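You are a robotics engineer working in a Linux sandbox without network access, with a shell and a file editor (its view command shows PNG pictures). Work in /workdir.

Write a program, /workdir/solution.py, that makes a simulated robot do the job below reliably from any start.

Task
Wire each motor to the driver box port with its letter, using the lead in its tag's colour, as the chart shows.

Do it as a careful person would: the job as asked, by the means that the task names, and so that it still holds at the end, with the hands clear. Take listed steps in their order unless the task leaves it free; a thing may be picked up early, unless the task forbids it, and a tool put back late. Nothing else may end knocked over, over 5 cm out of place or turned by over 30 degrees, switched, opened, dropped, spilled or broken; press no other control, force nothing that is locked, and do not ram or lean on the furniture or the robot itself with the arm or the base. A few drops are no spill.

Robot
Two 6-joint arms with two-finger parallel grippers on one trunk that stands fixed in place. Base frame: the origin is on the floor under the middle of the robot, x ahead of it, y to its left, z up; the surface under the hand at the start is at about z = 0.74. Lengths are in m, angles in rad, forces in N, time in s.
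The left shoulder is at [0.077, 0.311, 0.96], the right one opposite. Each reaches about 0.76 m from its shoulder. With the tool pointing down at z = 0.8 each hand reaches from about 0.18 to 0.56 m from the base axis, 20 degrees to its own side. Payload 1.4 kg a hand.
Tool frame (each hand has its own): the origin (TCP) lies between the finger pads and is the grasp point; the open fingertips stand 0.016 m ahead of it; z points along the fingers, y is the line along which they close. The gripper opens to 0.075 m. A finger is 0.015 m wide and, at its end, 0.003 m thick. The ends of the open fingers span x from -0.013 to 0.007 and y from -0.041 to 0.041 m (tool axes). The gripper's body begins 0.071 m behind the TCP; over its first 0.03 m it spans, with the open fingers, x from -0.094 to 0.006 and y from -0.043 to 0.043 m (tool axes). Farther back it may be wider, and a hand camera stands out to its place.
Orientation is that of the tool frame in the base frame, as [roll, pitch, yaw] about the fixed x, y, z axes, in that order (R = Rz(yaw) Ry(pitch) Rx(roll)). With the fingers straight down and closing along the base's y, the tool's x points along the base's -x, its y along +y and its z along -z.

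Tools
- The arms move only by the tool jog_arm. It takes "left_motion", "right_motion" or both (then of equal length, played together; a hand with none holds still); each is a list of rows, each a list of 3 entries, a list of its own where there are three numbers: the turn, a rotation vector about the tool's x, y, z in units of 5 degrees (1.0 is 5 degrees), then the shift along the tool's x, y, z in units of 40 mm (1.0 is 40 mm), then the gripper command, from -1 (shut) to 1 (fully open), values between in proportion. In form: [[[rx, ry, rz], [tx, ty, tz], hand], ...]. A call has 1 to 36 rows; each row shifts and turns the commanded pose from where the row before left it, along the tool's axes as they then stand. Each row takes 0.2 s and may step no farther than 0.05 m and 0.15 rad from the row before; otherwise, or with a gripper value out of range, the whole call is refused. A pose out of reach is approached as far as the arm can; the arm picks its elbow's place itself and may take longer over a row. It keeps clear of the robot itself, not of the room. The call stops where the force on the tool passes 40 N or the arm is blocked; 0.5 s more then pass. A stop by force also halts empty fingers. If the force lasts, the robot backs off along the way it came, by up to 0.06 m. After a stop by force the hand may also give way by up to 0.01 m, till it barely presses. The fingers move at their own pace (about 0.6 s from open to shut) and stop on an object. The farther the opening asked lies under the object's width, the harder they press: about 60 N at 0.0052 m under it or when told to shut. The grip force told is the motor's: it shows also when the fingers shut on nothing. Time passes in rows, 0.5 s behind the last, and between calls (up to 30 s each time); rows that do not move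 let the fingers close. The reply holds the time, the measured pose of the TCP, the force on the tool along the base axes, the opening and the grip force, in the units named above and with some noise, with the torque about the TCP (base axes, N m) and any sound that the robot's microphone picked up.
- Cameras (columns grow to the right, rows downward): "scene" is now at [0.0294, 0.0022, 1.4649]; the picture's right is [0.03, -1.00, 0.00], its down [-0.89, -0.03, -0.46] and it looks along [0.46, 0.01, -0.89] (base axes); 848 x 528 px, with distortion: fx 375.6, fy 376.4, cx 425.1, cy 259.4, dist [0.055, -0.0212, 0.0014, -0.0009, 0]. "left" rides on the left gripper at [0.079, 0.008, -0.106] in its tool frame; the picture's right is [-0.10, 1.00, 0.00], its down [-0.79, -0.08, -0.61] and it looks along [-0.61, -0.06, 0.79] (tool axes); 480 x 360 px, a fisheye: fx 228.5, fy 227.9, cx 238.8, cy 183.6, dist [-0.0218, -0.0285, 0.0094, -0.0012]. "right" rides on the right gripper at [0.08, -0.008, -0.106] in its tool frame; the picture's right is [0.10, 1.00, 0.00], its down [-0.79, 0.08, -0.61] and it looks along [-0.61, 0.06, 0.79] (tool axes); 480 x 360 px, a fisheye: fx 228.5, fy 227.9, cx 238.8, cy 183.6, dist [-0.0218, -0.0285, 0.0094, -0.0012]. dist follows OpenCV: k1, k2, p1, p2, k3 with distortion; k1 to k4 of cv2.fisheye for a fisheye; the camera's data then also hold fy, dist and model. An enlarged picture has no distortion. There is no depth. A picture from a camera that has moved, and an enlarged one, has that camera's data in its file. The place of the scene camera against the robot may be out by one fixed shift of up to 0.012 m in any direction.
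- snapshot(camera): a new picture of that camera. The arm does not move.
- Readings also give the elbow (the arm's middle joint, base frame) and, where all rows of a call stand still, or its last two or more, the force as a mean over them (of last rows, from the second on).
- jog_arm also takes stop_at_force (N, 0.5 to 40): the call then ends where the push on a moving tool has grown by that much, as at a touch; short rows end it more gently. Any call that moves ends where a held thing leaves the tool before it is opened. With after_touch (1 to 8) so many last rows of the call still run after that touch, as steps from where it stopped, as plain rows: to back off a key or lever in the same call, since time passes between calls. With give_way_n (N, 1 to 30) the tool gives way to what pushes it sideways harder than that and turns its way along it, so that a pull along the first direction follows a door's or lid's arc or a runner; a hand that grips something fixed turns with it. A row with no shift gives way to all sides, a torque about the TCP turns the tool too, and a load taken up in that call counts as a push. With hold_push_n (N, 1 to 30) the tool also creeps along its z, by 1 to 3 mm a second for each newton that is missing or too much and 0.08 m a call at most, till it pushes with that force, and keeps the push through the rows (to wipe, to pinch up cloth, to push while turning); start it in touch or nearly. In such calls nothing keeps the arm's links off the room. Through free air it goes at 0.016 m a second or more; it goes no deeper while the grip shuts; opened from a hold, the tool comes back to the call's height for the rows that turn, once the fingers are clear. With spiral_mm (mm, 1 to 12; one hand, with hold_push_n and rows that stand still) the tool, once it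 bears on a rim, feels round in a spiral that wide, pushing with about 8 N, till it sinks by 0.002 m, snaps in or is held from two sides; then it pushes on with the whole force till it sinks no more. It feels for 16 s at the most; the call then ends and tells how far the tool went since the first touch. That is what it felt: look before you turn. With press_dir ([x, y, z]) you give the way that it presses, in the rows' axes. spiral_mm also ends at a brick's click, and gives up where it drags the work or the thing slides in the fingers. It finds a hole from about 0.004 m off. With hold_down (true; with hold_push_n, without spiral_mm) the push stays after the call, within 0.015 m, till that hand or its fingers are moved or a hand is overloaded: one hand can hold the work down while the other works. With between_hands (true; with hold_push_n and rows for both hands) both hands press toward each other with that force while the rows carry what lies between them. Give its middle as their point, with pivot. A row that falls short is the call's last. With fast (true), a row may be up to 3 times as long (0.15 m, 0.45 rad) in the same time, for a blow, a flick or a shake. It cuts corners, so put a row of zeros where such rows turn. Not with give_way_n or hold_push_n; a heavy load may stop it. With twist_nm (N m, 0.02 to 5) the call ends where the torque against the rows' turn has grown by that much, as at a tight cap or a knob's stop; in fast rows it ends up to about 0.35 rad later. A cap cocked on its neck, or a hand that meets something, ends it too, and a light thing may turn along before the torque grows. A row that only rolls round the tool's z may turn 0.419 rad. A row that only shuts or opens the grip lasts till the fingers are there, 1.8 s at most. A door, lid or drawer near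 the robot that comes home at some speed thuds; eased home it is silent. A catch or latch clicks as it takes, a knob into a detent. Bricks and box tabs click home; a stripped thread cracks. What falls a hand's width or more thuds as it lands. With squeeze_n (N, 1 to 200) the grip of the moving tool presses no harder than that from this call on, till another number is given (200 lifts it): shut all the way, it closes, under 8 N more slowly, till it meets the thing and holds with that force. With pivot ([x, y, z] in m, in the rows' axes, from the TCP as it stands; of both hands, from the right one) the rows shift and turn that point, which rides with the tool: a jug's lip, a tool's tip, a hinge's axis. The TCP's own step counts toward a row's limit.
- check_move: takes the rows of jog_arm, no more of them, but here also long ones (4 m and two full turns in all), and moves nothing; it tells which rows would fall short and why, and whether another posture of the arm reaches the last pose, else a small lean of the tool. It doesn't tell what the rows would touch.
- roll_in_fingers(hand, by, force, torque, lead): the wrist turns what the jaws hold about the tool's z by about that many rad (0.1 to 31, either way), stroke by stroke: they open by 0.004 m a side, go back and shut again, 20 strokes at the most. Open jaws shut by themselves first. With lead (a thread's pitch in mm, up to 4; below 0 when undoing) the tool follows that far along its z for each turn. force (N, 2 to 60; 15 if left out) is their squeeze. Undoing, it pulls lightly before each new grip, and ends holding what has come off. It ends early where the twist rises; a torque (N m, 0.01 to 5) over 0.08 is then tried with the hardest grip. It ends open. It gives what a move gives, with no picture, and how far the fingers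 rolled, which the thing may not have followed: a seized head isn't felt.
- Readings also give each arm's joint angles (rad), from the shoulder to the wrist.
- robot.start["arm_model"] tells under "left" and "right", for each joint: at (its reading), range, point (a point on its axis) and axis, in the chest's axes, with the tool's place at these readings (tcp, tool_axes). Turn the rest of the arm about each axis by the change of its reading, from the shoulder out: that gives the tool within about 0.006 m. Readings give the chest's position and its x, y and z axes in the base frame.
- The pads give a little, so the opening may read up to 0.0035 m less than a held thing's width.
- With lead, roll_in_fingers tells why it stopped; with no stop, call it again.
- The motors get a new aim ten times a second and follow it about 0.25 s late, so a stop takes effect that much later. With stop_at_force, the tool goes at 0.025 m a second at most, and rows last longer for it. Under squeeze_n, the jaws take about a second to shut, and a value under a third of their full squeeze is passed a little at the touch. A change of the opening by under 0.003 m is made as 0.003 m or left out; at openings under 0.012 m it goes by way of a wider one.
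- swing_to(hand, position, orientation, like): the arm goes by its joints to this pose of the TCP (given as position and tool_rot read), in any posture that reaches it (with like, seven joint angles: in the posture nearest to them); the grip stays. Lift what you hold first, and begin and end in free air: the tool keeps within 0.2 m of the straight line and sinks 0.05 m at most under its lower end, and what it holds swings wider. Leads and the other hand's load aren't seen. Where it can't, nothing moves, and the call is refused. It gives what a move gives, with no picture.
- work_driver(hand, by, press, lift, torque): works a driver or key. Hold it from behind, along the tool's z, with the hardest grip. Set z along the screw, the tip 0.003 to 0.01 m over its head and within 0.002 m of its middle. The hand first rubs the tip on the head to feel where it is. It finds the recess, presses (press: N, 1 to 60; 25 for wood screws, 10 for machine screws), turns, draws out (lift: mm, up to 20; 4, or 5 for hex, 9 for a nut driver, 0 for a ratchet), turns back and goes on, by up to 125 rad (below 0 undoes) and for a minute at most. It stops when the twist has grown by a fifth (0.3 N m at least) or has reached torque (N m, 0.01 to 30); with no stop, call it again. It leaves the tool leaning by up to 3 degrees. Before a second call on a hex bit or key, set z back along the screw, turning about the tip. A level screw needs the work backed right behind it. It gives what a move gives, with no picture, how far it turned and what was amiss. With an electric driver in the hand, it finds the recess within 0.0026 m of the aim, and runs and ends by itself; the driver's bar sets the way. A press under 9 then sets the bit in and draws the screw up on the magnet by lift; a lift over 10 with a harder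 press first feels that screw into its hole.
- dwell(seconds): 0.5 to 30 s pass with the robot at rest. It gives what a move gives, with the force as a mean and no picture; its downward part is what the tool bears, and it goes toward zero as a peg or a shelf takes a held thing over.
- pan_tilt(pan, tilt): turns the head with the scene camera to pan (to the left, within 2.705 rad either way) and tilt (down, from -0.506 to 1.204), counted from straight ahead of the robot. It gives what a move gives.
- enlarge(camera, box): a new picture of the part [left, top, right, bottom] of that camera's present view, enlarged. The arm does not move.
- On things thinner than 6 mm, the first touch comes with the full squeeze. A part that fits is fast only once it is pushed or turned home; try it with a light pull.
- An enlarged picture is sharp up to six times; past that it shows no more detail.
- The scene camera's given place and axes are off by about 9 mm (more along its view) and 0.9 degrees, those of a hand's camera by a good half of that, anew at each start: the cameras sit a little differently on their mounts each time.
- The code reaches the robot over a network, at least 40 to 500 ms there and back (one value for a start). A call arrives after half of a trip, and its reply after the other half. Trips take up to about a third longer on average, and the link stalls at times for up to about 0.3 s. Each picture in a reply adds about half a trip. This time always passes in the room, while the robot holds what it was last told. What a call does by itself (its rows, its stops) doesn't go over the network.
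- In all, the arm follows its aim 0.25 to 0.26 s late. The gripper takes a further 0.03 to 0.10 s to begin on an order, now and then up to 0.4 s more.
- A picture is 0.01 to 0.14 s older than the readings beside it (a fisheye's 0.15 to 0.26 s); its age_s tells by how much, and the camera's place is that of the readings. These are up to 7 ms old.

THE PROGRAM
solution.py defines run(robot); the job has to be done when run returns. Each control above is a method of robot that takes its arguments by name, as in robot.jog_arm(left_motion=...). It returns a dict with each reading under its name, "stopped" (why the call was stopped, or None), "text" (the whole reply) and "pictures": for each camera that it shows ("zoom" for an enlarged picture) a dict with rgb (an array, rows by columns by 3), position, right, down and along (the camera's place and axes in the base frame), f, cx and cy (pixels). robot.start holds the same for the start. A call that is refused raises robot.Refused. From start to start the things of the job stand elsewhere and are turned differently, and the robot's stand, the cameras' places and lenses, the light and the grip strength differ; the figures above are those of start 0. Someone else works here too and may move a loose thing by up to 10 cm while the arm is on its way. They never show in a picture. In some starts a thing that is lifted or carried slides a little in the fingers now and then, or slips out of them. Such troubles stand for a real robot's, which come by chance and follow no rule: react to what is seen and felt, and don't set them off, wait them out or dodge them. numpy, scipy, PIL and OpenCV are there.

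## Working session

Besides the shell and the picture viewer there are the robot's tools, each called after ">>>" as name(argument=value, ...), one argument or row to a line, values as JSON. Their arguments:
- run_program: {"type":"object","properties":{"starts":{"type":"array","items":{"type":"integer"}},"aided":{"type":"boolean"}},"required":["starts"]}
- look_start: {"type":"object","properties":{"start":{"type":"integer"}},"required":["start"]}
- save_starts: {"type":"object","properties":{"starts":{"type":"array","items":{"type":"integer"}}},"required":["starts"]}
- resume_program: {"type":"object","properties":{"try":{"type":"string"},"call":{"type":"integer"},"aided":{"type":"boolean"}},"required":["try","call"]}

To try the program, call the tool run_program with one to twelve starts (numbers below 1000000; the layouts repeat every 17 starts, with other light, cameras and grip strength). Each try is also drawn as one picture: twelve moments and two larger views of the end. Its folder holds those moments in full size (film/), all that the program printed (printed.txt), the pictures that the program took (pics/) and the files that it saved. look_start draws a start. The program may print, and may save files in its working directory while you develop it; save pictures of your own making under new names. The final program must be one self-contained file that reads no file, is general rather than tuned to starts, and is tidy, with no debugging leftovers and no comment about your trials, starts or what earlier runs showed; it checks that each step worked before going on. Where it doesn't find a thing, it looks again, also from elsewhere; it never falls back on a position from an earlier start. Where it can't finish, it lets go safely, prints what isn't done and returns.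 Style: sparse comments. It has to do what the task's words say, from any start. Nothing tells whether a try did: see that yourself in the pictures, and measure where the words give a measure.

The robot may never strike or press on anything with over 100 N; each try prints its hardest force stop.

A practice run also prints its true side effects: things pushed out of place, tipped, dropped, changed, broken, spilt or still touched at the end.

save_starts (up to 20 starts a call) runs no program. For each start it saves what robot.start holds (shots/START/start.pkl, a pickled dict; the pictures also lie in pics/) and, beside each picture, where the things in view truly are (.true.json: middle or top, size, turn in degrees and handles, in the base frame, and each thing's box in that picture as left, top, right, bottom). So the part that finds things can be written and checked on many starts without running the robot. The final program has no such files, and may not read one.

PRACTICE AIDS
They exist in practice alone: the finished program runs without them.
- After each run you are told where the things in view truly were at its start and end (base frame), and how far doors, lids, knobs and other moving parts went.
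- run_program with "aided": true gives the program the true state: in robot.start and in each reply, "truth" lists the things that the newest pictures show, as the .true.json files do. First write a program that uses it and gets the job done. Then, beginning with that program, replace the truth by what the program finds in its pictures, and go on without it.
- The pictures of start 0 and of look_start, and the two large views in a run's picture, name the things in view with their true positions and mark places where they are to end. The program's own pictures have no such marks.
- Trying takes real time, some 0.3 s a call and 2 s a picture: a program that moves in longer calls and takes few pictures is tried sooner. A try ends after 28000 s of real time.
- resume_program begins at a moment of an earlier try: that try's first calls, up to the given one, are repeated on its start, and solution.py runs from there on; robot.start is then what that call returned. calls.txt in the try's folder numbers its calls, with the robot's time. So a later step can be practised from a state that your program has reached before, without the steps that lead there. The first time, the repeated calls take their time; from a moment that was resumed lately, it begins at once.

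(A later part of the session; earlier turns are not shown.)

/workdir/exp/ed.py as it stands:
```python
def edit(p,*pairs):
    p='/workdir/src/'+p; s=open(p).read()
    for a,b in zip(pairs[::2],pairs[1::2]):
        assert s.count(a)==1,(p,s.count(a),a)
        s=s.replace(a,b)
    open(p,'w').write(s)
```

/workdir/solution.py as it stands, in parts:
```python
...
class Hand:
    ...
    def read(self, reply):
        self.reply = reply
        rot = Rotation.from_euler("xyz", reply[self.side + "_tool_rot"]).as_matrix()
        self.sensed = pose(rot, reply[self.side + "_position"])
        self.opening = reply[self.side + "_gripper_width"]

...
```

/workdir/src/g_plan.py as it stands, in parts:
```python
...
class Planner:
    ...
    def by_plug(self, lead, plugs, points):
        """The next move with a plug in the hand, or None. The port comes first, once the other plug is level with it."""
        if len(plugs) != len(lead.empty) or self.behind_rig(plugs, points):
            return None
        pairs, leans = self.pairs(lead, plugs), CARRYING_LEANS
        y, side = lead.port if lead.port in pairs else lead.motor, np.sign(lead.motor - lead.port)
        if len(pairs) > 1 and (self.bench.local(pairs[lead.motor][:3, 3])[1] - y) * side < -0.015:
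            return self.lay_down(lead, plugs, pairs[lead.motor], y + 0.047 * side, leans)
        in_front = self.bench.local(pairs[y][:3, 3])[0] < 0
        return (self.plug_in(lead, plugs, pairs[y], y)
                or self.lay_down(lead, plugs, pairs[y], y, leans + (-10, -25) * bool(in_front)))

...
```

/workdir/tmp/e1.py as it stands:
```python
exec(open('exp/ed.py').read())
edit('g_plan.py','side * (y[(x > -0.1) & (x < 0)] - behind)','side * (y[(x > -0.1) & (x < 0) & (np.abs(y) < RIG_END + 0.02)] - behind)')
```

```bash
cd /workdir && cat src/h_job.py; cat src/f_bench.py
```

```text
MOST_MOVES = 30  # for one plug
NOSE = np.array([17 * MM, 0, 0])
SEARCH = np.array([(0, 0), (0, 0), (0, 1.2), (0, -1.2), (1.2, 0), (-1.2, 0)]) * MM
ROCKING = np.radians([(3, 0), (0, 3), (-3, 0), (0, -3), (3, 0), (0, 3), (-3, 0), (0, -3), (0, 0)])


def squared(held):
    """A plug's pose in the tool frame once the fingers have centred and squared it."""
    nose, side = unit(held[:3, 0] * (1, 0, 1)), np.sign(held[:3, 1]) * (0, 1, 0)
    return pose(np.c_[nose, side, np.cross(nose, side)], held[:3, 3] * (1, 0, 1))


class Mating:
    """A held plug and its socket. The fit is tight, so the plug is rocked while it is pushed."""

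    def __init__(self, hand, seat, aside):
        self.hand, self.seat, self.aside = hand, seat, aside

    def tool(self, back, rock=(0, 0)):
        nose = pose(turn([0, *rock]), NOSE + (-back, *self.aside))
        return self.seat @ nose @ pose(at=-NOSE) @ inverse(self.hand.held)

    def miss(self):
        return apply(inverse(self.seat) @ self.hand.tool @ self.hand.held, NOSE) - NOSE - (0, *self.aside)

    def push(self, force, rock=(0, 0)):
        return self.hand.pressing(self.tool(3 * MM, rock), force * self.seat[:3, 0], apply(self.seat, NOSE))

    def rock(self, force):
        """Rocks the plug under a push or pull; returns what was heard."""
        ramp = [self.push(share * force) for share in np.linspace(0, 1, 2 + int(abs(force) / 3.5))]
        return self.hand.jog(ramp + [self.push(force, rock) for rock in ROCKING] + ramp[-2::-1], may_stop=True)

    def holds(self, pull):
        depth = self.miss()[0]
        self.hand.jog([self.push(-pull / 2), self.push(-pull)], may_stop=True)
        note('  pulled', self.miss() * 1000)  #D
        return self.miss()[0] > max(depth - 6 * MM, -0.012)

    def drive_home(self, latched):
        """Returns whether the plug stays in the socket, and whether it was heard to snap; a latched one is silent."""
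        self.hand.jog([pose(at=self.hand.lag) @ self.hand.as_read(self.tool(back * MM)) for back in (7, 5, 3)])
        note('  touched', self.miss() * 1000, true(self.hand))  #D
        if np.abs(self.miss()[1:]).max() > 2 * MM and self.miss()[0] < -6 * MM:
            return False, False
        for force in (11, 15, 19, 23):
            snapped = "snap" in self.rock(force)
            note('  pushed', self.miss() * 1000, force, self.hand.strayed and 'stop' or None, true(self.hand), snapped)  #D
            if not self.holds(3):
                return False, False
            if snapped or latched:
                self.hand.jog([self.push(force) for force in (2, 6, 9, 11, 11, 11, 8, 4, 0)], may_stop=True)
                return True, snapped
        for pull in (4, 7):
            self.rock(-pull)
            if not self.holds(3):
                return False, False
        return True, "snap" in self.rock(15)


class Job:
    def __init__(self, robot):
        self.robot = robot
        self.bench = Bench(robot)
        self.hands = [Hand(robot, side) for side in ("left", "right")]
        self.planner = Planner(self.bench, self.hands)
        self.latest = None

    def prepare(self):
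        for hand in self.hands:
            hand.park()
        if not self.bench.look_anew():
            raise Setback("the driver box and the motors were not found")
        for hand in self.hands:
            for y in (0.15, 0.1, 0.2):
                hand.order = FULL_OPENING
                hand.move(self.bench.rig @ pose(leaning(0, 0.2), (-0.16, hand.sign * y, 0.125)))
                if hand.find_fingers() and self.see_rig(hand, hand.sign * y, reach=0.045):
                    break
            hand.park()

    def fit_rig(self, hand, view, guess, leeway, **stages):
        """Fits the rig in a hand's view, leaving out what plugs cover."""
        bench, unmasked = self.bench, view.blocked.copy()
        plugs = [guess @ inverse(bench.rig) @ bench.seat(y) for lead in bench.leads for y in lead.seated + lead.stuck]
        for plug in plugs + ([] if hand.held is None else [hand.tool @ hand.held]):
            block(view, apply(plug, np.r_[corners(PLUG_BODY), corners(PLUG_CONE)]), 0.7 * MM)
        fit = fit_model(view, bench.model, guess, leeway, **stages)
        view.blocked = unmasked
        return fit

    def see_rig(self, hand, y, reach=0.0):
        """Learns where the hand truly is from its view of the rig around y; returns that view."""
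        rig = self.bench.rig
        if reach:
            view = hand.look()
            edges = self.bench.model(self.bench.local(view.eye))[0][0]
            edges, toward = edges.pick(np.abs(edges.points[:, 1] - y) < 0.14), unit(apply(rig, (0, y, 0.03)) - view.eye)
            slides = [slide_model(view, edges, "white", turned_about(view.eye, toward * roll) @ rig, reach)
                      for roll in np.radians(np.arange(-10, 11, 2.5))]
            fits = [self.fit_rig(hand, view, guess, [0.015] * 3 + [0.05] * 3, stages=(4, 3, 3, 2, 1.4, 1, 1))
                    for _, guess in sorted(slides, key=lambda slide: -slide[0])[:2]]
            fit = max(fits, key=lambda fit: fit.share)
            note(' wide rig %.2f %d' % (fit.share, fit.support))  #D
            if fit.share < 0.42:
                return None
            hand.learn(rig @ inverse(fit.frame) @ hand.tool)
        view = hand.look_closely(apply(rig, (0, y, 0.03)), 0.06)
        fit = self.fit_rig(hand, view, rig, [0.005] * 3 + [0.015] * 3, stages=(3, 2, 2, 1.4, 1, 1))
        note(' rig %.2f %d' % (fit.share, fit.support), 'moved at socket', (apply(inverse(rig) @ fit.frame, (0, y, SOCKET_Z)) - (0, y, SOCKET_Z)) * 1000)  #D
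        if fit.share < 0.38 or fit.support < 25:
            return view if reach else None
        view.camera = rig @ inverse(fit.frame) @ view.camera
        hand.learn(rig @ inverse(fit.frame) @ hand.tool)
        note('  offset', hand.offset * 1000, np.degrees(turn_of(hand.skew)))  #D
        return view

    def see_held(self, hand, colour, view=None):
        """Finds how the plug lies in the fingers."""
        plug, leeway = hand.tool @ squared(hand.held), [0.003, 0.001, 0.003, 0.04, 0.1, 0.005]
        view = (view or hand.look_closely(plug[:3, 3], 0.028)).only(colour)
        fits = [fit_model(view, PlugModel(colour), plug, leeway, stages) for stages in ((1.4, 1, 1), (3, 2, 1.4, 1, 1))]
        fit = max(fits, key=lambda fit: fit.share - 0.6 * gap(fit.frame, plug)[1])
        if fit.share < 0.75 or fit.support < 14:
            note('  held fit poor %.2f %d' % (fit.share, fit.support))  #D
            view = hand.look_closely(plug[:3, 3], 0.03).only(colour)
            guesses = [plug @ pose(turn([0, pitch, 0]), (0, 0, z)) for pitch in np.radians(np.arange(-40, 41, 10))
                       for z in (0, -4 * MM, 4 * MM, -8 * MM)]
            fit = fit_plug(view, colour, guesses, [0.005, 0.002, 0.005, 0.05, 0.2, 0.005])
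        note('  held', show(plug_grasp(40) @ inverse(hand.tool) @ fit.frame), '%.2f %d' % (fit.share, fit.support), hand.opening)  #D
        if fit.share < 0.6 or fit.support < 12 or not 0.0132 < hand.opening < 0.019:
            raise Setback(f"the {colour} plug is not in the fingers as it should be")
        hand.held = inverse(hand.tool) @ fit.frame

    def take(self, hand, grasp, plug, colour):
        def tool_on(plug):
            roll, pitch = np.clip(np.arcsin(plug[2, :2])[::-1] * (1, -1), (-0.12, -0.12), (0.12, 0.35))
            return flat(*plug[:3, 3], heading(plug)) @ pose(turn([roll, pitch, 0])) @ grasp

        hand.order = PICK_OPENING
        hand.move(*hand.round_body(plug), lifted(plug @ grasp, 0.1), lifted(plug @ grasp, 0.04))
        fit = plug_near(hand.look_closely(plug[:3, 3], 0.055).only(colour), colour, plug)
        if fit is None:
            raise Setback(f"the {colour} plug is not where it was seen")
        note(' seen', show(inverse(plug) @ fit.frame), '%.2f %.2f' % (fit.share, fit.agreement))  #D
        hand.creep(lifted(tool_on(fit.frame), 0.016))
        for _ in range(4):
            plug = fit.frame
            view = hand.look_closely(plug[:3, 3], 0.03).only(colour)
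            fit = fit_plug(view, colour, [plug], [0.005] * 3 + [0.08, 0.08, 0.1])
            if fit.share < 0.55 or fit.share + fit.agreement < 1.2:
                raise Setback(f"the {colour} plug is no longer between the fingers")
            tool = tool_on(fit.frame)
            miss = fit.frame[:3, :3].T @ (apply(hand.tool, APEX) - apply(tool, APEX))
            note(' plug %.2f %.2f' % (fit.share, fit.agreement), eul(fit.frame), 'miss', miss * 1000)  #D
            if np.all(np.abs(miss) < np.array([2.5, 4.5, 2]) * MM):
                break
            hand.creep(tool, 2 * MM)
        if np.abs(miss).max() > 7 * MM:
            raise Setback(f"the fingers do not get around the {colour} plug")
        hand.set_opening(0.0)
        hand.held = squared(inverse(hand.tool) @ fit.frame)

    def draw_out(self, hand):
        """Draws the held plug back, nose down, so that it does not take up a cable that lies over its nose."""
        plug = hand.tool @ hand.held
        tipped = turned_about(apply(plug, NOSE), 0.3 * plug[:3, 1] * np.sign(plug[2, 2])) @ hand.tool
        drawn = pose(at=2 * MM * UP - 0.018 * plug[:3, 0]) @ tipped
        note(' draw out', self.planner.passes(hand, [tipped, drawn]))  #D
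        if self.planner.passes(hand, [tipped, drawn]):
            hand.move(tipped, drawn, speed=0.1)

    def see_both(self, hand, colour, y, reach):
        """Finds the socket and the held plug, and checks that the fingers leave the plug's front free."""
        view = self.see_rig(hand, y, reach) or self.see_rig(hand, y, 0.035)
        if view is None:
            raise Setback("the socket is not to be seen")
        self.see_held(hand, colour, view)
        apex, *front = apply(inverse(hand.held), np.array([APEX, (-0.008, 0, 0.016), (-0.036, 0, -0.017)]))
        front_covered = max(point[0] for point in front) > PLUG_BODY[1, 0] - MM
        if front_covered or apex[0] < PLUG_BODY[0, 0] - 2 * MM or apex[2] > 2 * MM:
            raise Setback(f"the {colour} plug is held badly")
        note('  place', show(inverse(self.bench.seat(y)) @ hand.tool @ hand.held), true(hand))  #D

    def line_up(self, mating, colour, y):
        """Brings the plug's nose up to the socket's mouth in short steps, looking after each."""
        hand = mating.hand
        self.see_both(hand, colour, y, 0.025)
        hand.creep(mating.tool(0.028))
        hand.creep(mating.tool(0.02))
        self.see_both(hand, colour, y, 0.0)
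        for back in np.array([16.5, 14.5, 13, 12, 11.2, 10.5, 10, 9.5]) * MM:
            hand.creep(mating.tool(back))
            if back < 15 * MM:
                self.see_rig(hand, y)
            note('  near', mating.miss() * 1000, show(inverse(mating.seat) @ hand.tool @ hand.held), true(hand))  #D
            if mating.miss()[0] > -12 * MM and np.abs(mating.miss()[1:]).max() < 0.6 * MM:
                break

    def insert(self, hand, lead, y, started):
        for aside in SEARCH:
            mating = Mating(hand, self.bench.seat(y), aside)
            if started:
                self.see_rig(hand, y, 0.025)
            else:
                self.line_up(mating, lead.colour, y)
            stays, snapped = mating.drive_home(latched=started and y in lead.snapped)
            lead.snapped.discard(y)
            if snapped:
                lead.snapped.add(y)
            if stays:
                hand.jog([pose(at=hand.lag) @ hand.sensed], may_stop=True)
                return
            hand.move(mating.tool(0.04), speed=0.1)
            started = False
        raise Setback(f"the {lead.colour} plug did not go into its socket")

    def let_go(self, hand):
        hand.set_opening(0.028)
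        hand.held = None
        hand.move(pose(at=self.bench.rig[:3, :3] @ (-0.008, 0, 0.045)) @ hand.tool, speed=0.12)

    def carry(self, lead, hand, grasp, plug, way, socket):
        """Takes a plug along the way and into the socket; with no socket, lays it down."""
        note('CARRY', lead.colour, hand.side, socket, *(show(inverse(self.bench.rig) @ stop) for stop in [plug] + way))  #D
        REC.colour = lead.colour  #D
        lead.misses += 1
        self.take(hand, grasp, plug, lead.colour)
        if way:
            if distances(apply(plug, NOSE), self.bench.others(lead)) < 0.012:
                self.draw_out(hand)
            hand.move(lifted(hand.tool, 0.025), speed=0.12)
            self.see_held(hand, lead.colour)
            hand.move(*(stop @ inverse(hand.held) for stop in way[:len(way) - (socket is None)]), speed=0.16)
        lead.misses = 0
        if socket is None:
            hand.move(way[-1] @ inverse(hand.held), speed=0.03, may_stop=True)
        else:
            self.insert(hand, lead, socket, started=not way)
        self.let_go(hand)

    def tow(self, lead, hand, grip, way, _):
        """Takes the lead by its cable and pulls it along the way."""
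        note('TOW', lead.colour, hand.side, *(show(inverse(self.bench.rig) @ stop) for stop in [grip] + way[::3] + way[-1:]))  #D
        lead.misses += 1
        hand.order = PICK_OPENING
        hand.move(*hand.round_body(grip), lifted(grip, 0.11), lifted(grip, 0.035))
        tip = apply(grip, APEX)
        view = hand.look_closely(tip, 0.05)
        self.bench.hide_rig(view)
        near = [frame[:3, 3] for frame in strands(coloured_points(view, lead.colour, TABLE_Z + CABLE_RADIUS))
                if abs(frame[:3, 0] @ grip[:3, 1]) < 0.4]
        if distances(tip, near) > 0.035:
            raise Setback(f"the {lead.colour} cable is not where it was seen")
        cable = min(near, key=lambda point: norm(point - tip))
        note(' cable', (cable - tip) * 1000)  #D
        grip = pose(at=(cable - tip) * (1, 1, 0)) @ grip
        room = min(distances(cable, without_specks(coloured_points(view, colour, cable[2])))
                   for colour in COLOURS if colour != lead.colour)
        hand.order = float(np.clip(2 * room - 0.01, 0.016, PICK_OPENING))
        hand.move(lifted(grip, 0.016), speed=0.1)
        hand.move(lifted(grip, -0.011), speed=0.015, may_stop=True)
        hand.move(lifted(grip, hand.tool[2, 3] - grip[2, 3] - 4 * MM), may_stop=True)
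        hand.set_opening(0.0, force=20)
        note(' gripped', hand.opening, show(inverse(grip) @ hand.tool), hand.reply[hand.side + '_grip_force'])  #D
        hand.held = pose(at=APEX)
        if hand.opening < 0.7 * MM:
            raise Setback(f"the fingers missed the {lead.colour} cable")
        hand.move(*way, speed=0.14)
        lead.misses = 0
        self.let_go(hand)

    def put_down(self, hand):
        """After a setback: lays whatever the hand holds on the table and lets go."""
        x, y, _ = self.bench.local(apply(hand.tool, APEX))
        back = min(0.0, LANE - x) if abs(y) < RIG_END + 0.03 and x < 0.02 else 0.0
        hand.move(pose(at=self.bench.rig[:3, :3] @ (back, 0, 0)) @ hand.tool, speed=0.1)
        hand.move(lifted(hand.tool, TABLE_Z + 4 * MM - apply(hand.tool, APEX)[2]), speed=0.1)
        self.let_go(hand)

    def step(self, lead):
        """Brings one lead a step further."""
        lead.moves += 1
        move = self.planner.next_move(lead)
        if move is None:
            self.bench.look_anew()
            raise Setback(f"the {lead.colour} lead is out of sight or reach")
        (self.carry if isinstance(move, Carry) else self.tow)(*move)

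    def urgency(self, lead):
        """Orders the leads so that no loose plug is covered by another's cable.

        Those that change sides go to their ports first, then to their motors, the upper one first. A lead that
        has got into the lane before the sockets is dealt with before others are drawn over it.
        """
        x, y, _ = self.bench.local(lead.points).T
        in_lane = np.sum((x < 0) & (np.abs(y) < RIG_END - 0.05)) > 0.3 * len(x)
        if lead.changes_side is None and len(y):
            lead.changes_side = np.median(y) * lead.motor < 0
        if lead.changes_side:
            stage = 4 if lead.seated else 1 if in_lane else 3
        else:
            stage = 0 if lead.seated else 2 if in_lane else 5
        return lead.setbacks // 6 + lead.moves // 18, not lead.stuck, stage, lead is not self.latest

    def clear_away(self):
        """Leaves both hands empty and out of the head camera's way."""
        for hand in self.hands:
            if hand.held is not None:
                with suppress(Setback):
                    self.put_down(hand)
            if hand.held is not None:
                hand.set_opening(PICK_OPENING)
                hand.held = None
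            with suppress(self.robot.Refused):
                hand.park()

    def work(self):
        for _ in range(70):
            self.bench.survey()
            checkpoint(self)  #D
            if LIMIT and REC.t > LIMIT: return  #D
            todo = [lead for lead in self.bench.leads if lead.empty and lead.moves < MOST_MOVES]
            if not todo:
                return
            lead = self.latest = min(todo, key=self.urgency)
            try:
                self.step(lead)
                lead.setbacks = 0
            except Exception as setback:
                lead.setbacks += 1
                note('SETBACK', setback, '' if isinstance(setback, Setback) else __import__('traceback').format_exc())  #D
                print("Trying again:", setback)
                if STRICT: return  #D
            self.clear_away()


def run(robot):
    robot = Recorder(robot)  #D
    job = Job(robot)
    robot.job = job  #D
    try:
        job.prepare()
        job.work()
    except Exception as setback:
        note('SETBACK', setback, __import__('traceback').format_exc())  #D
        print("Not done:", setback)
        job.clear_away()
    for lead in job.bench.leads:
        if lead.empty:
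            print(f"Not done: motor {lead.letter} is not wired to port {lead.letter} with the {lead.colour} lead.")
TABLE_Z = 0.74
HEAD_POSES = ((0.0, 1.03), (0.25, 0.95), (-0.25, 0.95), (0.0, 0.8))
TABLE_HALVES = [grid((-0.3, 0.32), ys, [0]) for ys in ((-0.06, 0.66), (-0.66, 0.06))]


class Lead:
    """One connection to make: its two sockets, by their y on the rig, and what was last seen of its lead."""

    def __init__(self, colour, letter, motor, port):
        self.colour, self.letter, self.motor, self.port = colour, letter, motor, port
        self.snapped, self.pushed_again, self.seated, self.stuck = set(), set(), [], []
        self.plugs, self.points = [], np.zeros((0, 3))
        self.changes_side = None
        self.moves = self.setbacks = self.misses = self.asides = self.untangles = self.pulls = 0

    @property
    def in_sight(self):
        return len(self.points) > 100

    @property
    def empty(self):
        return [y for y in sorted((self.motor, self.port), reverse=True) if y not in self.seated]


class Bench:
    """The table as the head camera shows it. The rig's place in that picture defines the true frame."""

    def __init__(self, robot):
        self.robot = robot
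        self.rig, self.leads = None, []
        self.head_turns = 0

    def picture(self, points=None):
        if points is None:
            view = View(self.robot.snapshot(camera="scene")["pictures"]["scene"])
        else:
            view = View(self.robot.enlarge(camera="scene", box=pixel_box(self.lens, points))["pictures"]["zoom"])
        view.camera = self.correction @ view.camera
        return view

    def find_rig(self, pan, tilt):
        self.robot.pan_tilt(pan=pan, tilt=tilt)
        self.correction = np.eye(4)
        self.lens = self.picture()
        leeway = [0.02] * 5 + [0.05]
        guess = box_candidates(self.lens, TABLE_Z)[0]
        view = self.picture(apply(guess, grid((-0.03, 0.1), (-0.28, 0.28), (0, 0.07))))
        fit = fit_model(view, RigModel(), guess, leeway)
        ports, motors, colours = read_labels(view, fit.frame)
        model = RigModel(ports)
        fit = fit_model(view, model, fit.frame, leeway)
        note('rig', show(fit.frame), '%.2f %d' % (fit.share, fit.support), ports, motors, colours)  #D
        if fit.share < 0.55:
            return False
        if self.rig is None:
            self.rig, self.model = flat(*fit.frame[:2, 3], TABLE_Z, heading(fit.frame)), model
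            self.leads = [Lead(colour, letter, y, PORT_Y[ports.index(letter)])
                          for colour, letter, y in zip(colours, motors, MOTOR_Y)]
        self.correction = self.rig @ inverse(fit.frame)
        self.lens.camera = self.correction @ self.lens.camera
        return True

    def look_anew(self):
        """Turns the head to its next pose that shows the rig."""
        for _ in HEAD_POSES:
            self.head_turns += 1
            if self.find_rig(*HEAD_POSES[(self.head_turns - 1) % len(HEAD_POSES)]):
                return True
        return False

    def seat(self, y):
        return self.rig @ pose(at=(-PLUG_BODY[1, 0], y, SOCKET_Z))

    def local(self, points):
        return apply(inverse(self.rig), points)

    def solids(self):
        """Boxes in the rig's frame: the rig and the plugs that sit in it, with the start of their cables."""
        stub = np.array([(-50, -8, 25), (0, 8, 42)]) * MM
        return np.array(list(RIG_SOLIDS) + [at_y(stub, y) for lead in self.leads for y in lead.seated + lead.stuck])

    def hide_rig(self, view):
        for solid in self.solids():
            block(view, apply(self.rig, corners(solid)), 1.5 * MM)

    def hide_chart(self, view):
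        """Blocks the large pale things in the view; returns the part of the table that they cover."""
        pale = ((view.layer("white") > 1.3 * GREY) & (view.blocked < 0.01)).astype(np.uint8)
        pale = cv2.morphologyEx(pale, cv2.MORPH_CLOSE, np.ones((17, 17), np.uint8))
        pale = cv2.morphologyEx(pale, cv2.MORPH_OPEN, np.ones((19, 19), np.uint8))
        view.blocked[cv2.dilate(pale, np.ones((5, 5), np.uint8)) > 0] = 1
        rows, columns = np.nonzero(pale[::5, ::5])
        points = on_level(view, 5 * np.c_[columns, rows], TABLE_Z) if len(rows) else np.zeros((0, 3))
        return points[self.local(points)[:, 0] > BOX[1, 0] - 0.02]

    def survey(self):
        self.views = [self.picture(apply(self.rig, half)) for half in TABLE_HALVES]
        for lead in self.leads:
            taken = [y for y in (lead.motor, lead.port) if self.shows_plug(lead.colour, self.seat(y))]
            home = [y for y in taken if self.is_home(lead, y, wired=len(taken) == 2)]
            if len(home) > len(lead.seated):
                lead.moves = 0
            lead.seated, lead.stuck = home, [y for y in taken if y not in home]
        for view in self.views:
            self.hide_rig(view)
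        self.chart = cKDTree(np.concatenate([self.hide_chart(view) for view in self.views])[:, :2])
        for lead in self.leads:
            points = np.concatenate([coloured_points(view.only(lead.colour), lead.colour, TABLE_Z + CABLE_RADIUS)
                                     for view in self.views])
            lead.points, lead.plugs = without_specks(points[self.local(points)[:, 0] < 0.3]), []

    def view_of(self, frame):
        return min(self.views, key=lambda view: norm(view.project(frame[:3, 3]) - view.size / 2))

    def shows_plug(self, colour, plug):
        view = self.view_of(plug)
        top = apply(plug, grid(np.arange(-9, 8, 2) * MM, (-4 * MM, 0, 4 * MM), [PLUG_BODY[1, 2]]))
        share = sample(view.tint(colour), view.project(top)).mean()
        if 0.2 < share < 0.9: note('seated?', colour, share)  #D
        return share > 0.5

    def is_home(self, lead, y, wired):
        """Whether a plug is all the way in its socket. Once its lead is wired, it should also sit straight."""
        view = self.view_of(self.seat(y))
        rig = fit_model(view, self.model, self.rig, [0.002] * 3 + [0.005] * 3, stages=(1.4, 1)).frame
        seat = rig @ inverse(self.rig) @ self.seat(y)
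        leeway = [0.005, 0.003, 0.0003, 0.02, 0.02, 0.15]
        fit = fit_plug(view.only(lead.colour), lead.colour, [seat @ pose(at=(-2 * MM, 0, 0))], leeway)
        plug = inverse(seat) @ fit.frame
        note('short', lead.colour, y, show(plug), fit.share)  #D
        askew = wired and y not in lead.pushed_again and abs(heading(plug)) > np.radians(4.5)
        return -plug[0, 3] < (2.0 if y in lead.snapped else 1.4) * MM and not askew

    def find_plugs(self, lead):
        leeway = [0.01, 0.01, 0.0005, 0.02, 0.02, 0.2]
        fits = [fit for view in self.views for fit in find_plugs(view.only(lead.colour), lead.colour, TABLE_Z, leeway)]
        lead.plugs = []
        for fit in sorted(fits, key=lambda fit: -fit.votes):
            if len(lead.plugs) < len(lead.empty) and all(gap(fit.frame, plug)[0] > 0.011 for plug in lead.plugs):
                lead.plugs.append(flat(*fit.frame[:2, 3], TABLE_Z + PLUG_BODY[1, 2], heading(fit.frame)))
                note('plug', lead.colour, show(inverse(self.rig) @ fit.frame), '%.2f %.2f' % (fit.share, fit.agreement))  #D

    def others(self, lead):
        return np.concatenate([other.points for other in self.leads if other is not lead])

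    def distance_to_rig(self, points):
        solids, local = self.solids(), self.local(points)[:, None]
        return norm(np.maximum(np.maximum(solids[:, 0] - local, local - solids[:, 1]), 0)).min(1)

    def clearance(self, points):
        """How near each point comes to the rig, its plugs or the chart."""
        return np.minimum(self.distance_to_rig(points), self.chart.query(points[:, :2])[0] - 0.008)

    def hides(self, points, eye):
        return hidden_by(self.solids(), self.local(points), self.local(eye), -3 * MM).any()
```

```bash
cd /workdir && python3 - <<'E'
exec(open('exp/ed.py').read())
edit('g_plan.py','The next move with a plug in the hand, or None. The port comes first, once the other plug is level with it.','The next move with a plug in the hand, or None. The port comes first, once the other plug is abreast.')
E
./build.sh && python3 -c "import ast;ast.parse(open('solution.py').read())"
```

```text
(no output)
```

>>> run_program(
  starts=[1043,1060,1077,1094,1111,1128,1081,1098,1115,1132,1149,1166],
  aided=true,
)

```text
start 1043: the program ran to its end; ended at 508 s after 448 calls; force stops 0; side effects: none; picture: runs/055_start1043/film.png
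truly, at the start (base frame, m): red lead middle [0.512, -0.297, 0.744]; red plug middle [0.609, -0.266, 0.746], turned -89.0 degrees; red plug middle [0.613, -0.318, 0.746], turned -85.0 degrees; yellow lead middle [0.446, 0.399, 0.743]; yellow plug middle [0.526, 0.465, 0.746], turned -68.0 degrees; yellow plug middle [0.549, 0.409, 0.746], turned -68.0 degrees; green lead middle [0.484, -0.358, 0.744]; green plug middle [0.556, -0.432, 0.746], turned -119.0 degrees; green plug middle [0.586, -0.379, 0.747], turned -118.0 degrees; blue lead middle [0.558, 0.284, 0.743]; blue plug middle [0.664, 0.265, 0.746], turned -75.0 degrees; blue plug middle [0.649, 0.322, 0.746], turned -75.0 degrees
truly, at the end (base frame, m): red lead middle [0.412, 0.119, 0.759]; red plug middle [0.497, 0.22, 0.776], turned -90.0 degrees; red plug middle [0.497, 0.019, 0.776], turned -90.0 degrees; yellow lead middle [0.4, 0.1, 0.759]; yellow plug middle [0.497, 0.142, 0.776], turned -90.0 degrees; yellow plug middle [0.497, 0.057, 0.776], turned -90.0 degrees; green lead middle [0.4, -0.099, 0.759]; green plug middle [0.497, -0.142, 0.776], turned -90.0 degrees; green plug middle [0.497, -0.057, 0.776], turned -90.0 degrees; blue lead middle [0.413, -0.115, 0.759]; blue plug middle [0.497, -0.22, 0.776], turned -90.0 degrees; blue plug middle [0.497, -0.019, 0.776], turned -90.0 degrees

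start 1060: the program ran to its end; ended at 1936 s after 1209 calls; force stops 0; side effects: none; picture: runs/055_start1060/film.png
truly, at the start (base frame, m): red lead middle [0.512, -0.297, 0.744]; red plug middle [0.609, -0.266, 0.746], turned -89.0 degrees; red plug middle [0.613, -0.318, 0.746], turned -85.0 degrees; yellow lead middle [0.446, 0.399, 0.743]; yellow plug middle [0.526, 0.465, 0.746], turned -68.0 degrees; yellow plug middle [0.549, 0.409, 0.746], turned -68.0 degrees; green lead middle [0.484, -0.358, 0.744]; green plug middle [0.556, -0.432, 0.746], turned -119.0 degrees; green plug middle [0.586, -0.379, 0.747], turned -118.0 degrees; blue lead middle [0.558, 0.284, 0.743]; blue plug middle [0.664, 0.265, 0.746], turned -75.0 degrees; blue plug middle [0.649, 0.322, 0.746], turned -75.0 degrees
truly, at the end (base frame, m): red lead middle [0.415, 0.02, 0.755]; red plug middle [0.398, 0.058, 0.749], turned 114.0 degrees; red plug middle [0.496, 0.015, 0.776], turned -78.0 degrees; yellow lead middle [0.4, 0.099, 0.76]; yellow plug middle [0.497, 0.142, 0.776], turned -90.0 degrees; yellow plug middle [0.497, 0.057, 0.776], turned -90.0 degrees; green lead middle [0.4, -0.1, 0.759]; green plug middle [0.497, -0.142, 0.776], turned -91.0 degrees; green plug middle [0.497, -0.057, 0.776], turned -90.0 degrees; blue lead middle [0.414, -0.12, 0.758]; blue plug middle [0.497, -0.22, 0.776], turned -90.0 degrees; blue plug middle [0.496, -0.02, 0.775], turned -88.0 degrees
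Trying again: the red plug is no longer between the fingers
Trying again: the red plug is not in the fingers as it should be
Trying again: the red plug is no longer between the fingers
Trying again: the red plug is no longer between the fingers
Trying again: the red plug is no longer between the fingers
Trying again: the red plug is no longer between the fingers
Trying again: the red plug is no longer between the fingers
Trying again: the red plug is no longer between the fingers
Trying again: the fingers missed the red cable
Trying again: the red plug is no longer between the fingers
Trying again: the red plug is no longer between the fingers
Trying again: the red plug is no longer between the fingers
Trying again: the red plug is no longer between the fingers
Trying again: the red plug is no longer between the fingers
Trying again: the red plug is no longer between the fingers
Trying again: the red plug is no longer between the fingers
Trying again: the red plug is no longer between the fingers
Trying again: the red plug is not in the fingers as it should be
Not done: motor X is not wired to port X with the red lead.

start 1077: the program ran to its end; ended at 642 s after 462 calls; force stops 0; side effects: none; picture: runs/055_start1077/film.png
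truly, at the start (base frame, m): red lead middle [0.512, -0.297, 0.744]; red plug middle [0.609, -0.266, 0.746], turned -89.0 degrees; red plug middle [0.613, -0.318, 0.746], turned -85.0 degrees; yellow lead middle [0.446, 0.399, 0.743]; yellow plug middle [0.526, 0.465, 0.746], turned -68.0 degrees; yellow plug middle [0.549, 0.409, 0.746], turned -68.0 degrees; green lead middle [0.484, -0.358, 0.744]; green plug middle [0.556, -0.432, 0.746], turned -119.0 degrees; green plug middle [0.586, -0.379, 0.747], turned -118.0 degrees; blue lead middle [0.558, 0.284, 0.743]; blue plug middle [0.664, 0.265, 0.746], turned -75.0 degrees; blue plug middle [0.649, 0.322, 0.746], turned -75.0 degrees
truly, at the end (base frame, m): red lead middle [0.412, 0.119, 0.759]; red plug middle [0.497, 0.22, 0.776], turned -90.0 degrees; red plug middle [0.497, 0.019, 0.776], turned -90.0 degrees; yellow lead middle [0.4, 0.099, 0.759]; yellow plug middle [0.497, 0.142, 0.776], turned -90.0 degrees; yellow plug middle [0.497, 0.057, 0.776], turned -90.0 degrees; green lead middle [0.4, -0.099, 0.758]; green plug middle [0.497, -0.142, 0.775], turned -90.0 degrees; green plug middle [0.497, -0.057, 0.776], turned -90.0 degrees; blue lead middle [0.413, -0.114, 0.759]; blue plug middle [0.497, -0.22, 0.776], turned -90.0 degrees; blue plug middle [0.497, -0.019, 0.776], turned -90.0 degrees

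start 1094: the program ran to its end; ended at 638 s after 449 calls; force stops 0; side effects: none; picture: runs/055_start1094/film.png
truly, at the start (base frame, m): red lead middle [0.512, -0.297, 0.744]; red plug middle [0.609, -0.266, 0.746], turned -89.0 degrees; yellow lead middle [0.446, 0.399, 0.743]; yellow plug middle [0.526, 0.465, 0.746], turned -68.0 degrees; yellow plug middle [0.549, 0.409, 0.746], turned -68.0 degrees; green lead middle [0.484, -0.358, 0.744]; green plug middle [0.556, -0.432, 0.746], turned -119.0 degrees; green plug middle [0.586, -0.379, 0.747], turned -118.0 degrees; blue lead middle [0.558, 0.284, 0.743]; blue plug middle [0.664, 0.265, 0.746], turned -75.0 degrees; blue plug middle [0.649, 0.322, 0.746], turned -75.0 degrees
truly, at the end (base frame, m): red lead middle [0.412, 0.119, 0.759]; red plug middle [0.497, 0.22, 0.776], turned -90.0 degrees; red plug middle [0.497, 0.019, 0.776], turned -90.0 degrees; yellow lead middle [0.4, 0.099, 0.759]; yellow plug middle [0.497, 0.142, 0.776], turned -90.0 degrees; yellow plug middle [0.497, 0.057, 0.776], turned -90.0 degrees; green lead middle [0.4, -0.1, 0.759]; green plug middle [0.497, -0.142, 0.776], turned -90.0 degrees; green plug middle [0.497, -0.057, 0.776], turned -90.0 degrees; blue lead middle [0.412, -0.113, 0.759]; blue plug middle [0.496, -0.219, 0.776], turned -92.0 degrees; blue plug middle [0.497, -0.019, 0.776], turned -90.0 degrees

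start 1111: the program ran to its end; ended at 553 s after 459 calls; force stops 0; side effects: none; picture: runs/055_start1111/film.png
truly, at the start (base frame, m): red lead middle [0.512, -0.297, 0.744]; red plug middle [0.609, -0.266, 0.746], turned -89.0 degrees; red plug middle [0.613, -0.318, 0.746], turned -85.0 degrees; yellow lead middle [0.446, 0.399, 0.743]; yellow plug middle [0.526, 0.465, 0.746], turned -68.0 degrees; yellow plug middle [0.549, 0.409, 0.746], turned -68.0 degrees; green lead middle [0.484, -0.358, 0.744]; green plug middle [0.556, -0.432, 0.746], turned -119.0 degrees; green plug middle [0.586, -0.379, 0.747], turned -118.0 degrees; blue lead middle [0.558, 0.284, 0.743]; blue plug middle [0.664, 0.265, 0.746], turned -75.0 degrees; blue plug middle [0.649, 0.322, 0.746], turned -75.0 degrees
truly, at the end (base frame, m): red lead middle [0.412, 0.119, 0.759]; red plug middle [0.497, 0.22, 0.776], turned -90.0 degrees; red plug middle [0.497, 0.019, 0.776], turned -90.0 degrees; yellow lead middle [0.4, 0.099, 0.759]; yellow plug middle [0.497, 0.142, 0.776], turned -90.0 degrees; yellow plug middle [0.497, 0.057, 0.776], turned -90.0 degrees; green lead middle [0.4, -0.099, 0.759]; green plug middle [0.497, -0.142, 0.776], turned -90.0 degrees; green plug middle [0.497, -0.057, 0.776], turned -90.0 degrees; blue lead middle [0.413, -0.114, 0.76]; blue plug middle [0.497, -0.22, 0.776], turned -90.0 degrees; blue plug middle [0.497, -0.019, 0.776], turned -90.0 degrees

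start 1128: the program ran to its end; ended at 506 s after 429 calls; force stops 0; side effects: none; picture: runs/055_start1128/film.png
truly, at the start (base frame, m): red lead middle [0.512, -0.297, 0.744]; red plug middle [0.609, -0.266, 0.746], turned -89.0 degrees; red plug middle [0.613, -0.318, 0.746], turned -85.0 degrees; yellow lead middle [0.446, 0.399, 0.743]; yellow plug middle [0.526, 0.465, 0.746], turned -68.0 degrees; yellow plug middle [0.549, 0.409, 0.746], turned -68.0 degrees; green lead middle [0.484, -0.358, 0.744]; green plug middle [0.556, -0.432, 0.746], turned -119.0 degrees; green plug middle [0.586, -0.379, 0.747], turned -118.0 degrees; blue lead middle [0.558, 0.284, 0.743]; blue plug middle [0.664, 0.265, 0.746], turned -75.0 degrees; blue plug middle [0.649, 0.322, 0.746], turned -75.0 degrees
truly, at the end (base frame, m): red lead middle [0.412, 0.12, 0.759]; red plug middle [0.497, 0.22, 0.776], turned -90.0 degrees; red plug middle [0.497, 0.02, 0.776], turned -93.0 degrees; yellow lead middle [0.4, 0.099, 0.759]; yellow plug middle [0.497, 0.142, 0.776], turned -90.0 degrees; yellow plug middle [0.497, 0.057, 0.776], turned -90.0 degrees; green lead middle [0.4, -0.099, 0.759]; green plug middle [0.497, -0.142, 0.776], turned -91.0 degrees; green plug middle [0.497, -0.057, 0.776], turned -90.0 degrees; blue lead middle [0.412, -0.115, 0.759]; blue plug middle [0.497, -0.22, 0.776], turned -90.0 degrees; blue plug middle [0.497, -0.019, 0.776], turned -90.0 degrees

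start 1081: the program ran to its end; ended at 802 s after 518 calls; force stops 0; side effects: none; picture: runs/055_start1081/film.png
truly, at the start (base frame, m): red lead middle [0.567, -0.348, 0.743]; red plug middle [0.663, -0.306, 0.746], turned -119.0 degrees; red plug middle [0.633, -0.358, 0.746], turned -119.0 degrees; yellow lead middle [0.41, 0.277, 0.743]; yellow plug middle [0.493, 0.341, 0.746], turned -70.0 degrees; yellow plug middle [0.514, 0.284, 0.746], turned -70.0 degrees; green lead middle [0.464, -0.456, 0.743]; green plug middle [0.522, -0.541, 0.746], turned -129.0 degrees; green plug middle [0.56, -0.494, 0.746], turned -129.0 degrees; blue lead middle [0.511, 0.161, 0.744]; blue plug middle [0.563, 0.072, 0.746], turned -88.0 degrees; blue plug middle [0.561, 0.132, 0.746], turned -88.0 degrees; wiring chart middle [0.709, -0.01, 0.873], turned -93.0 degrees
truly, at the end (base frame, m): red lead middle [0.368, 0.005, 0.759]; red plug middle [0.447, 0.12, 0.776], turned -90.0 degrees; red plug middle [0.447, -0.081, 0.776], turned -90.0 degrees; yellow lead middle [0.35, 0.0, 0.759]; yellow plug middle [0.447, 0.042, 0.776], turned -90.0 degrees; yellow plug middle [0.447, -0.043, 0.776], turned -90.0 degrees; green lead middle [0.35, -0.2, 0.759]; green plug middle [0.447, -0.242, 0.776], turned -90.0 degrees; green plug middle [0.447, -0.157, 0.776], turned -90.0 degrees; blue lead middle [0.376, -0.199, 0.76]; blue plug middle [0.447, -0.32, 0.776], turned -90.0 degrees; blue plug middle [0.447, -0.12, 0.776], turned -87.0 degrees

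start 1098: the program ran to its end; ended at 694 s after 454 calls; force stops 0; side effects: none; picture: runs/055_start1098/film.png
truly, at the start (base frame, m): red lead middle [0.567, -0.348, 0.743]; red plug middle [0.663, -0.306, 0.746], turned -119.0 degrees; red plug middle [0.633, -0.358, 0.746], turned -119.0 degrees; yellow lead middle [0.41, 0.277, 0.743]; yellow plug middle [0.493, 0.341, 0.746], turned -70.0 degrees; yellow plug middle [0.514, 0.284, 0.746], turned -70.0 degrees; green lead middle [0.464, -0.456, 0.743]; green plug middle [0.522, -0.541, 0.746], turned -129.0 degrees; green plug middle [0.56, -0.494, 0.746], turned -129.0 degrees; blue lead middle [0.511, 0.161, 0.744]; blue plug middle [0.563, 0.072, 0.746], turned -88.0 degrees; blue plug middle [0.561, 0.132, 0.746], turned -88.0 degrees
truly, at the end (base frame, m): red lead middle [0.368, 0.005, 0.759]; red plug middle [0.447, 0.12, 0.776], turned -90.0 degrees; red plug middle [0.447, -0.081, 0.776], turned -90.0 degrees; yellow lead middle [0.35, 0.0, 0.759]; yellow plug middle [0.447, 0.042, 0.776], turned -90.0 degrees; yellow plug middle [0.447, -0.043, 0.776], turned -90.0 degrees; green lead middle [0.35, -0.202, 0.758]; green plug middle [0.447, -0.242, 0.776], turned -90.0 degrees; green plug middle [0.446, -0.158, 0.776], turned -88.0 degrees; blue lead middle [0.377, -0.199, 0.76]; blue plug middle [0.447, -0.32, 0.776], turned -90.0 degrees; blue plug middle [0.447, -0.119, 0.776], turned -90.0 degrees

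start 1115: the program ran to its end; ended at 773 s after 623 calls; force stops 0; side effects: none; picture: runs/055_start1115/film.png
truly, at the start (base frame, m): red lead middle [0.567, -0.348, 0.743]; red plug middle [0.663, -0.306, 0.746], turned -119.0 degrees; red plug middle [0.633, -0.358, 0.746], turned -119.0 degrees; yellow lead middle [0.41, 0.277, 0.743]; yellow plug middle [0.493, 0.341, 0.746], turned -70.0 degrees; yellow plug middle [0.514, 0.284, 0.746], turned -70.0 degrees; green lead middle [0.464, -0.456, 0.743]; green plug middle [0.522, -0.541, 0.746], turned -129.0 degrees; green plug middle [0.56, -0.494, 0.746], turned -129.0 degrees; blue lead middle [0.511, 0.161, 0.744]; blue plug middle [0.563, 0.072, 0.746], turned -88.0 degrees; blue plug middle [0.561, 0.132, 0.746], turned -88.0 degrees
truly, at the end (base frame, m): red lead middle [0.368, 0.005, 0.759]; red plug middle [0.447, 0.12, 0.776], turned -90.0 degrees; red plug middle [0.447, -0.081, 0.776], turned -90.0 degrees; yellow lead middle [0.35, -0.002, 0.759]; yellow plug middle [0.447, 0.042, 0.776], turned -90.0 degrees; yellow plug middle [0.447, -0.043, 0.776], turned -90.0 degrees; green lead middle [0.35, -0.2, 0.759]; green plug middle [0.447, -0.242, 0.776], turned -90.0 degrees; green plug middle [0.447, -0.157, 0.776], turned -90.0 degrees; blue lead middle [0.375, -0.2, 0.76]; blue plug middle [0.447, -0.32, 0.776], turned -90.0 degrees; blue plug middle [0.446, -0.121, 0.776], turned -86.0 degrees
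Trying again: the yellow plug did not go into its socket

start 1132: the program ran to its end; ended at 664 s after 426 calls; force stops 0; side effects: none; picture: runs/055_start1132/film.png
truly, at the start (base frame, m): red lead middle [0.567, -0.348, 0.743]; red plug middle [0.663, -0.306, 0.746], turned -119.0 degrees; red plug middle [0.633, -0.358, 0.746], turned -119.0 degrees; yellow lead middle [0.41, 0.277, 0.743]; yellow plug middle [0.493, 0.341, 0.746], turned -70.0 degrees; yellow plug middle [0.514, 0.284, 0.746], turned -70.0 degrees; green lead middle [0.464, -0.456, 0.743]; green plug middle [0.522, -0.541, 0.746], turned -129.0 degrees; green plug middle [0.56, -0.494, 0.746], turned -129.0 degrees; blue lead middle [0.511, 0.161, 0.744]; blue plug middle [0.563, 0.072, 0.746], turned -88.0 degrees; blue plug middle [0.561, 0.132, 0.746], turned -88.0 degrees
truly, at the end (base frame, m): red lead middle [0.368, 0.005, 0.759]; red plug middle [0.447, 0.12, 0.776], turned -90.0 degrees; red plug middle [0.447, -0.081, 0.776], turned -90.0 degrees; yellow lead middle [0.35, 0.002, 0.759]; yellow plug middle [0.447, 0.042, 0.776], turned -90.0 degrees; yellow plug middle [0.447, -0.043, 0.776], turned -90.0 degrees; green lead middle [0.35, -0.201, 0.759]; green plug middle [0.447, -0.242, 0.776], turned -90.0 degrees; green plug middle [0.447, -0.157, 0.776], turned -90.0 degrees; blue lead middle [0.376, -0.199, 0.76]; blue plug middle [0.447, -0.32, 0.776], turned -90.0 degrees; blue plug middle [0.447, -0.119, 0.776], turned -90.0 degrees

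start 1149: the program ran to its end; ended at 557 s after 427 calls; force stops 0; side effects: none; picture: runs/055_start1149/film.png
truly, at the start (base frame, m): red lead middle [0.567, -0.348, 0.743]; red plug middle [0.663, -0.306, 0.746], turned -119.0 degrees; red plug middle [0.633, -0.358, 0.746], turned -119.0 degrees; yellow lead middle [0.41, 0.277, 0.743]; yellow plug middle [0.493, 0.341, 0.746], turned -70.0 degrees; yellow plug middle [0.514, 0.284, 0.746], turned -70.0 degrees; green lead middle [0.464, -0.456, 0.743]; green plug middle [0.522, -0.541, 0.746], turned -129.0 degrees; green plug middle [0.56, -0.494, 0.746], turned -129.0 degrees; blue lead middle [0.511, 0.161, 0.744]; blue plug middle [0.563, 0.072, 0.746], turned -88.0 degrees; blue plug middle [0.561, 0.132, 0.746], turned -88.0 degrees
truly, at the end (base frame, m): red lead middle [0.368, 0.005, 0.759]; red plug middle [0.447, 0.12, 0.776], turned -90.0 degrees; red plug middle [0.447, -0.081, 0.776], turned -90.0 degrees; yellow lead middle [0.35, -0.001, 0.759]; yellow plug middle [0.447, 0.042, 0.776], turned -90.0 degrees; yellow plug middle [0.447, -0.043, 0.776], turned -90.0 degrees; green lead middle [0.35, -0.201, 0.759]; green plug middle [0.447, -0.242, 0.776], turned -90.0 degrees; green plug middle [0.447, -0.157, 0.776], turned -90.0 degrees; blue lead middle [0.376, -0.2, 0.76]; blue plug middle [0.447, -0.32, 0.776], turned -90.0 degrees; blue plug middle [0.447, -0.119, 0.776], turned -90.0 degrees

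start 1166: the program ran to its end; ended at 739 s after 468 calls; force stops 0; side effects: none; picture: runs/055_start1166/film.png
truly, at the start (base frame, m): red lead middle [0.567, -0.348, 0.743]; red plug middle [0.663, -0.306, 0.746], turned -119.0 degrees; red plug middle [0.633, -0.358, 0.746], turned -119.0 degrees; yellow lead middle [0.41, 0.277, 0.743]; yellow plug middle [0.493, 0.341, 0.746], turned -70.0 degrees; yellow plug middle [0.514, 0.284, 0.746], turned -70.0 degrees; green lead middle [0.464, -0.456, 0.743]; green plug middle [0.522, -0.541, 0.746], turned -129.0 degrees; green plug middle [0.56, -0.494, 0.746], turned -129.0 degrees; blue lead middle [0.511, 0.161, 0.744]; blue plug middle [0.563, 0.072, 0.746], turned -88.0 degrees; blue plug middle [0.561, 0.132, 0.746], turned -88.0 degrees
truly, at the end (base frame, m): red lead middle [0.367, 0.005, 0.759]; red plug middle [0.447, 0.12, 0.776], turned -90.0 degrees; red plug middle [0.447, -0.081, 0.776], turned -90.0 degrees; yellow lead middle [0.35, 0.001, 0.759]; yellow plug middle [0.447, 0.042, 0.776], turned -90.0 degrees; yellow plug middle [0.447, -0.043, 0.776], turned -90.0 degrees; green lead middle [0.35, -0.201, 0.759]; green plug middle [0.447, -0.242, 0.776], turned -90.0 degrees; green plug middle [0.447, -0.157, 0.776], turned -90.0 degrees; blue lead middle [0.376, -0.199, 0.76]; blue plug middle [0.447, -0.32, 0.776], turned -90.0 degrees; blue plug middle [0.447, -0.119, 0.776], turned -90.0 degrees
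```

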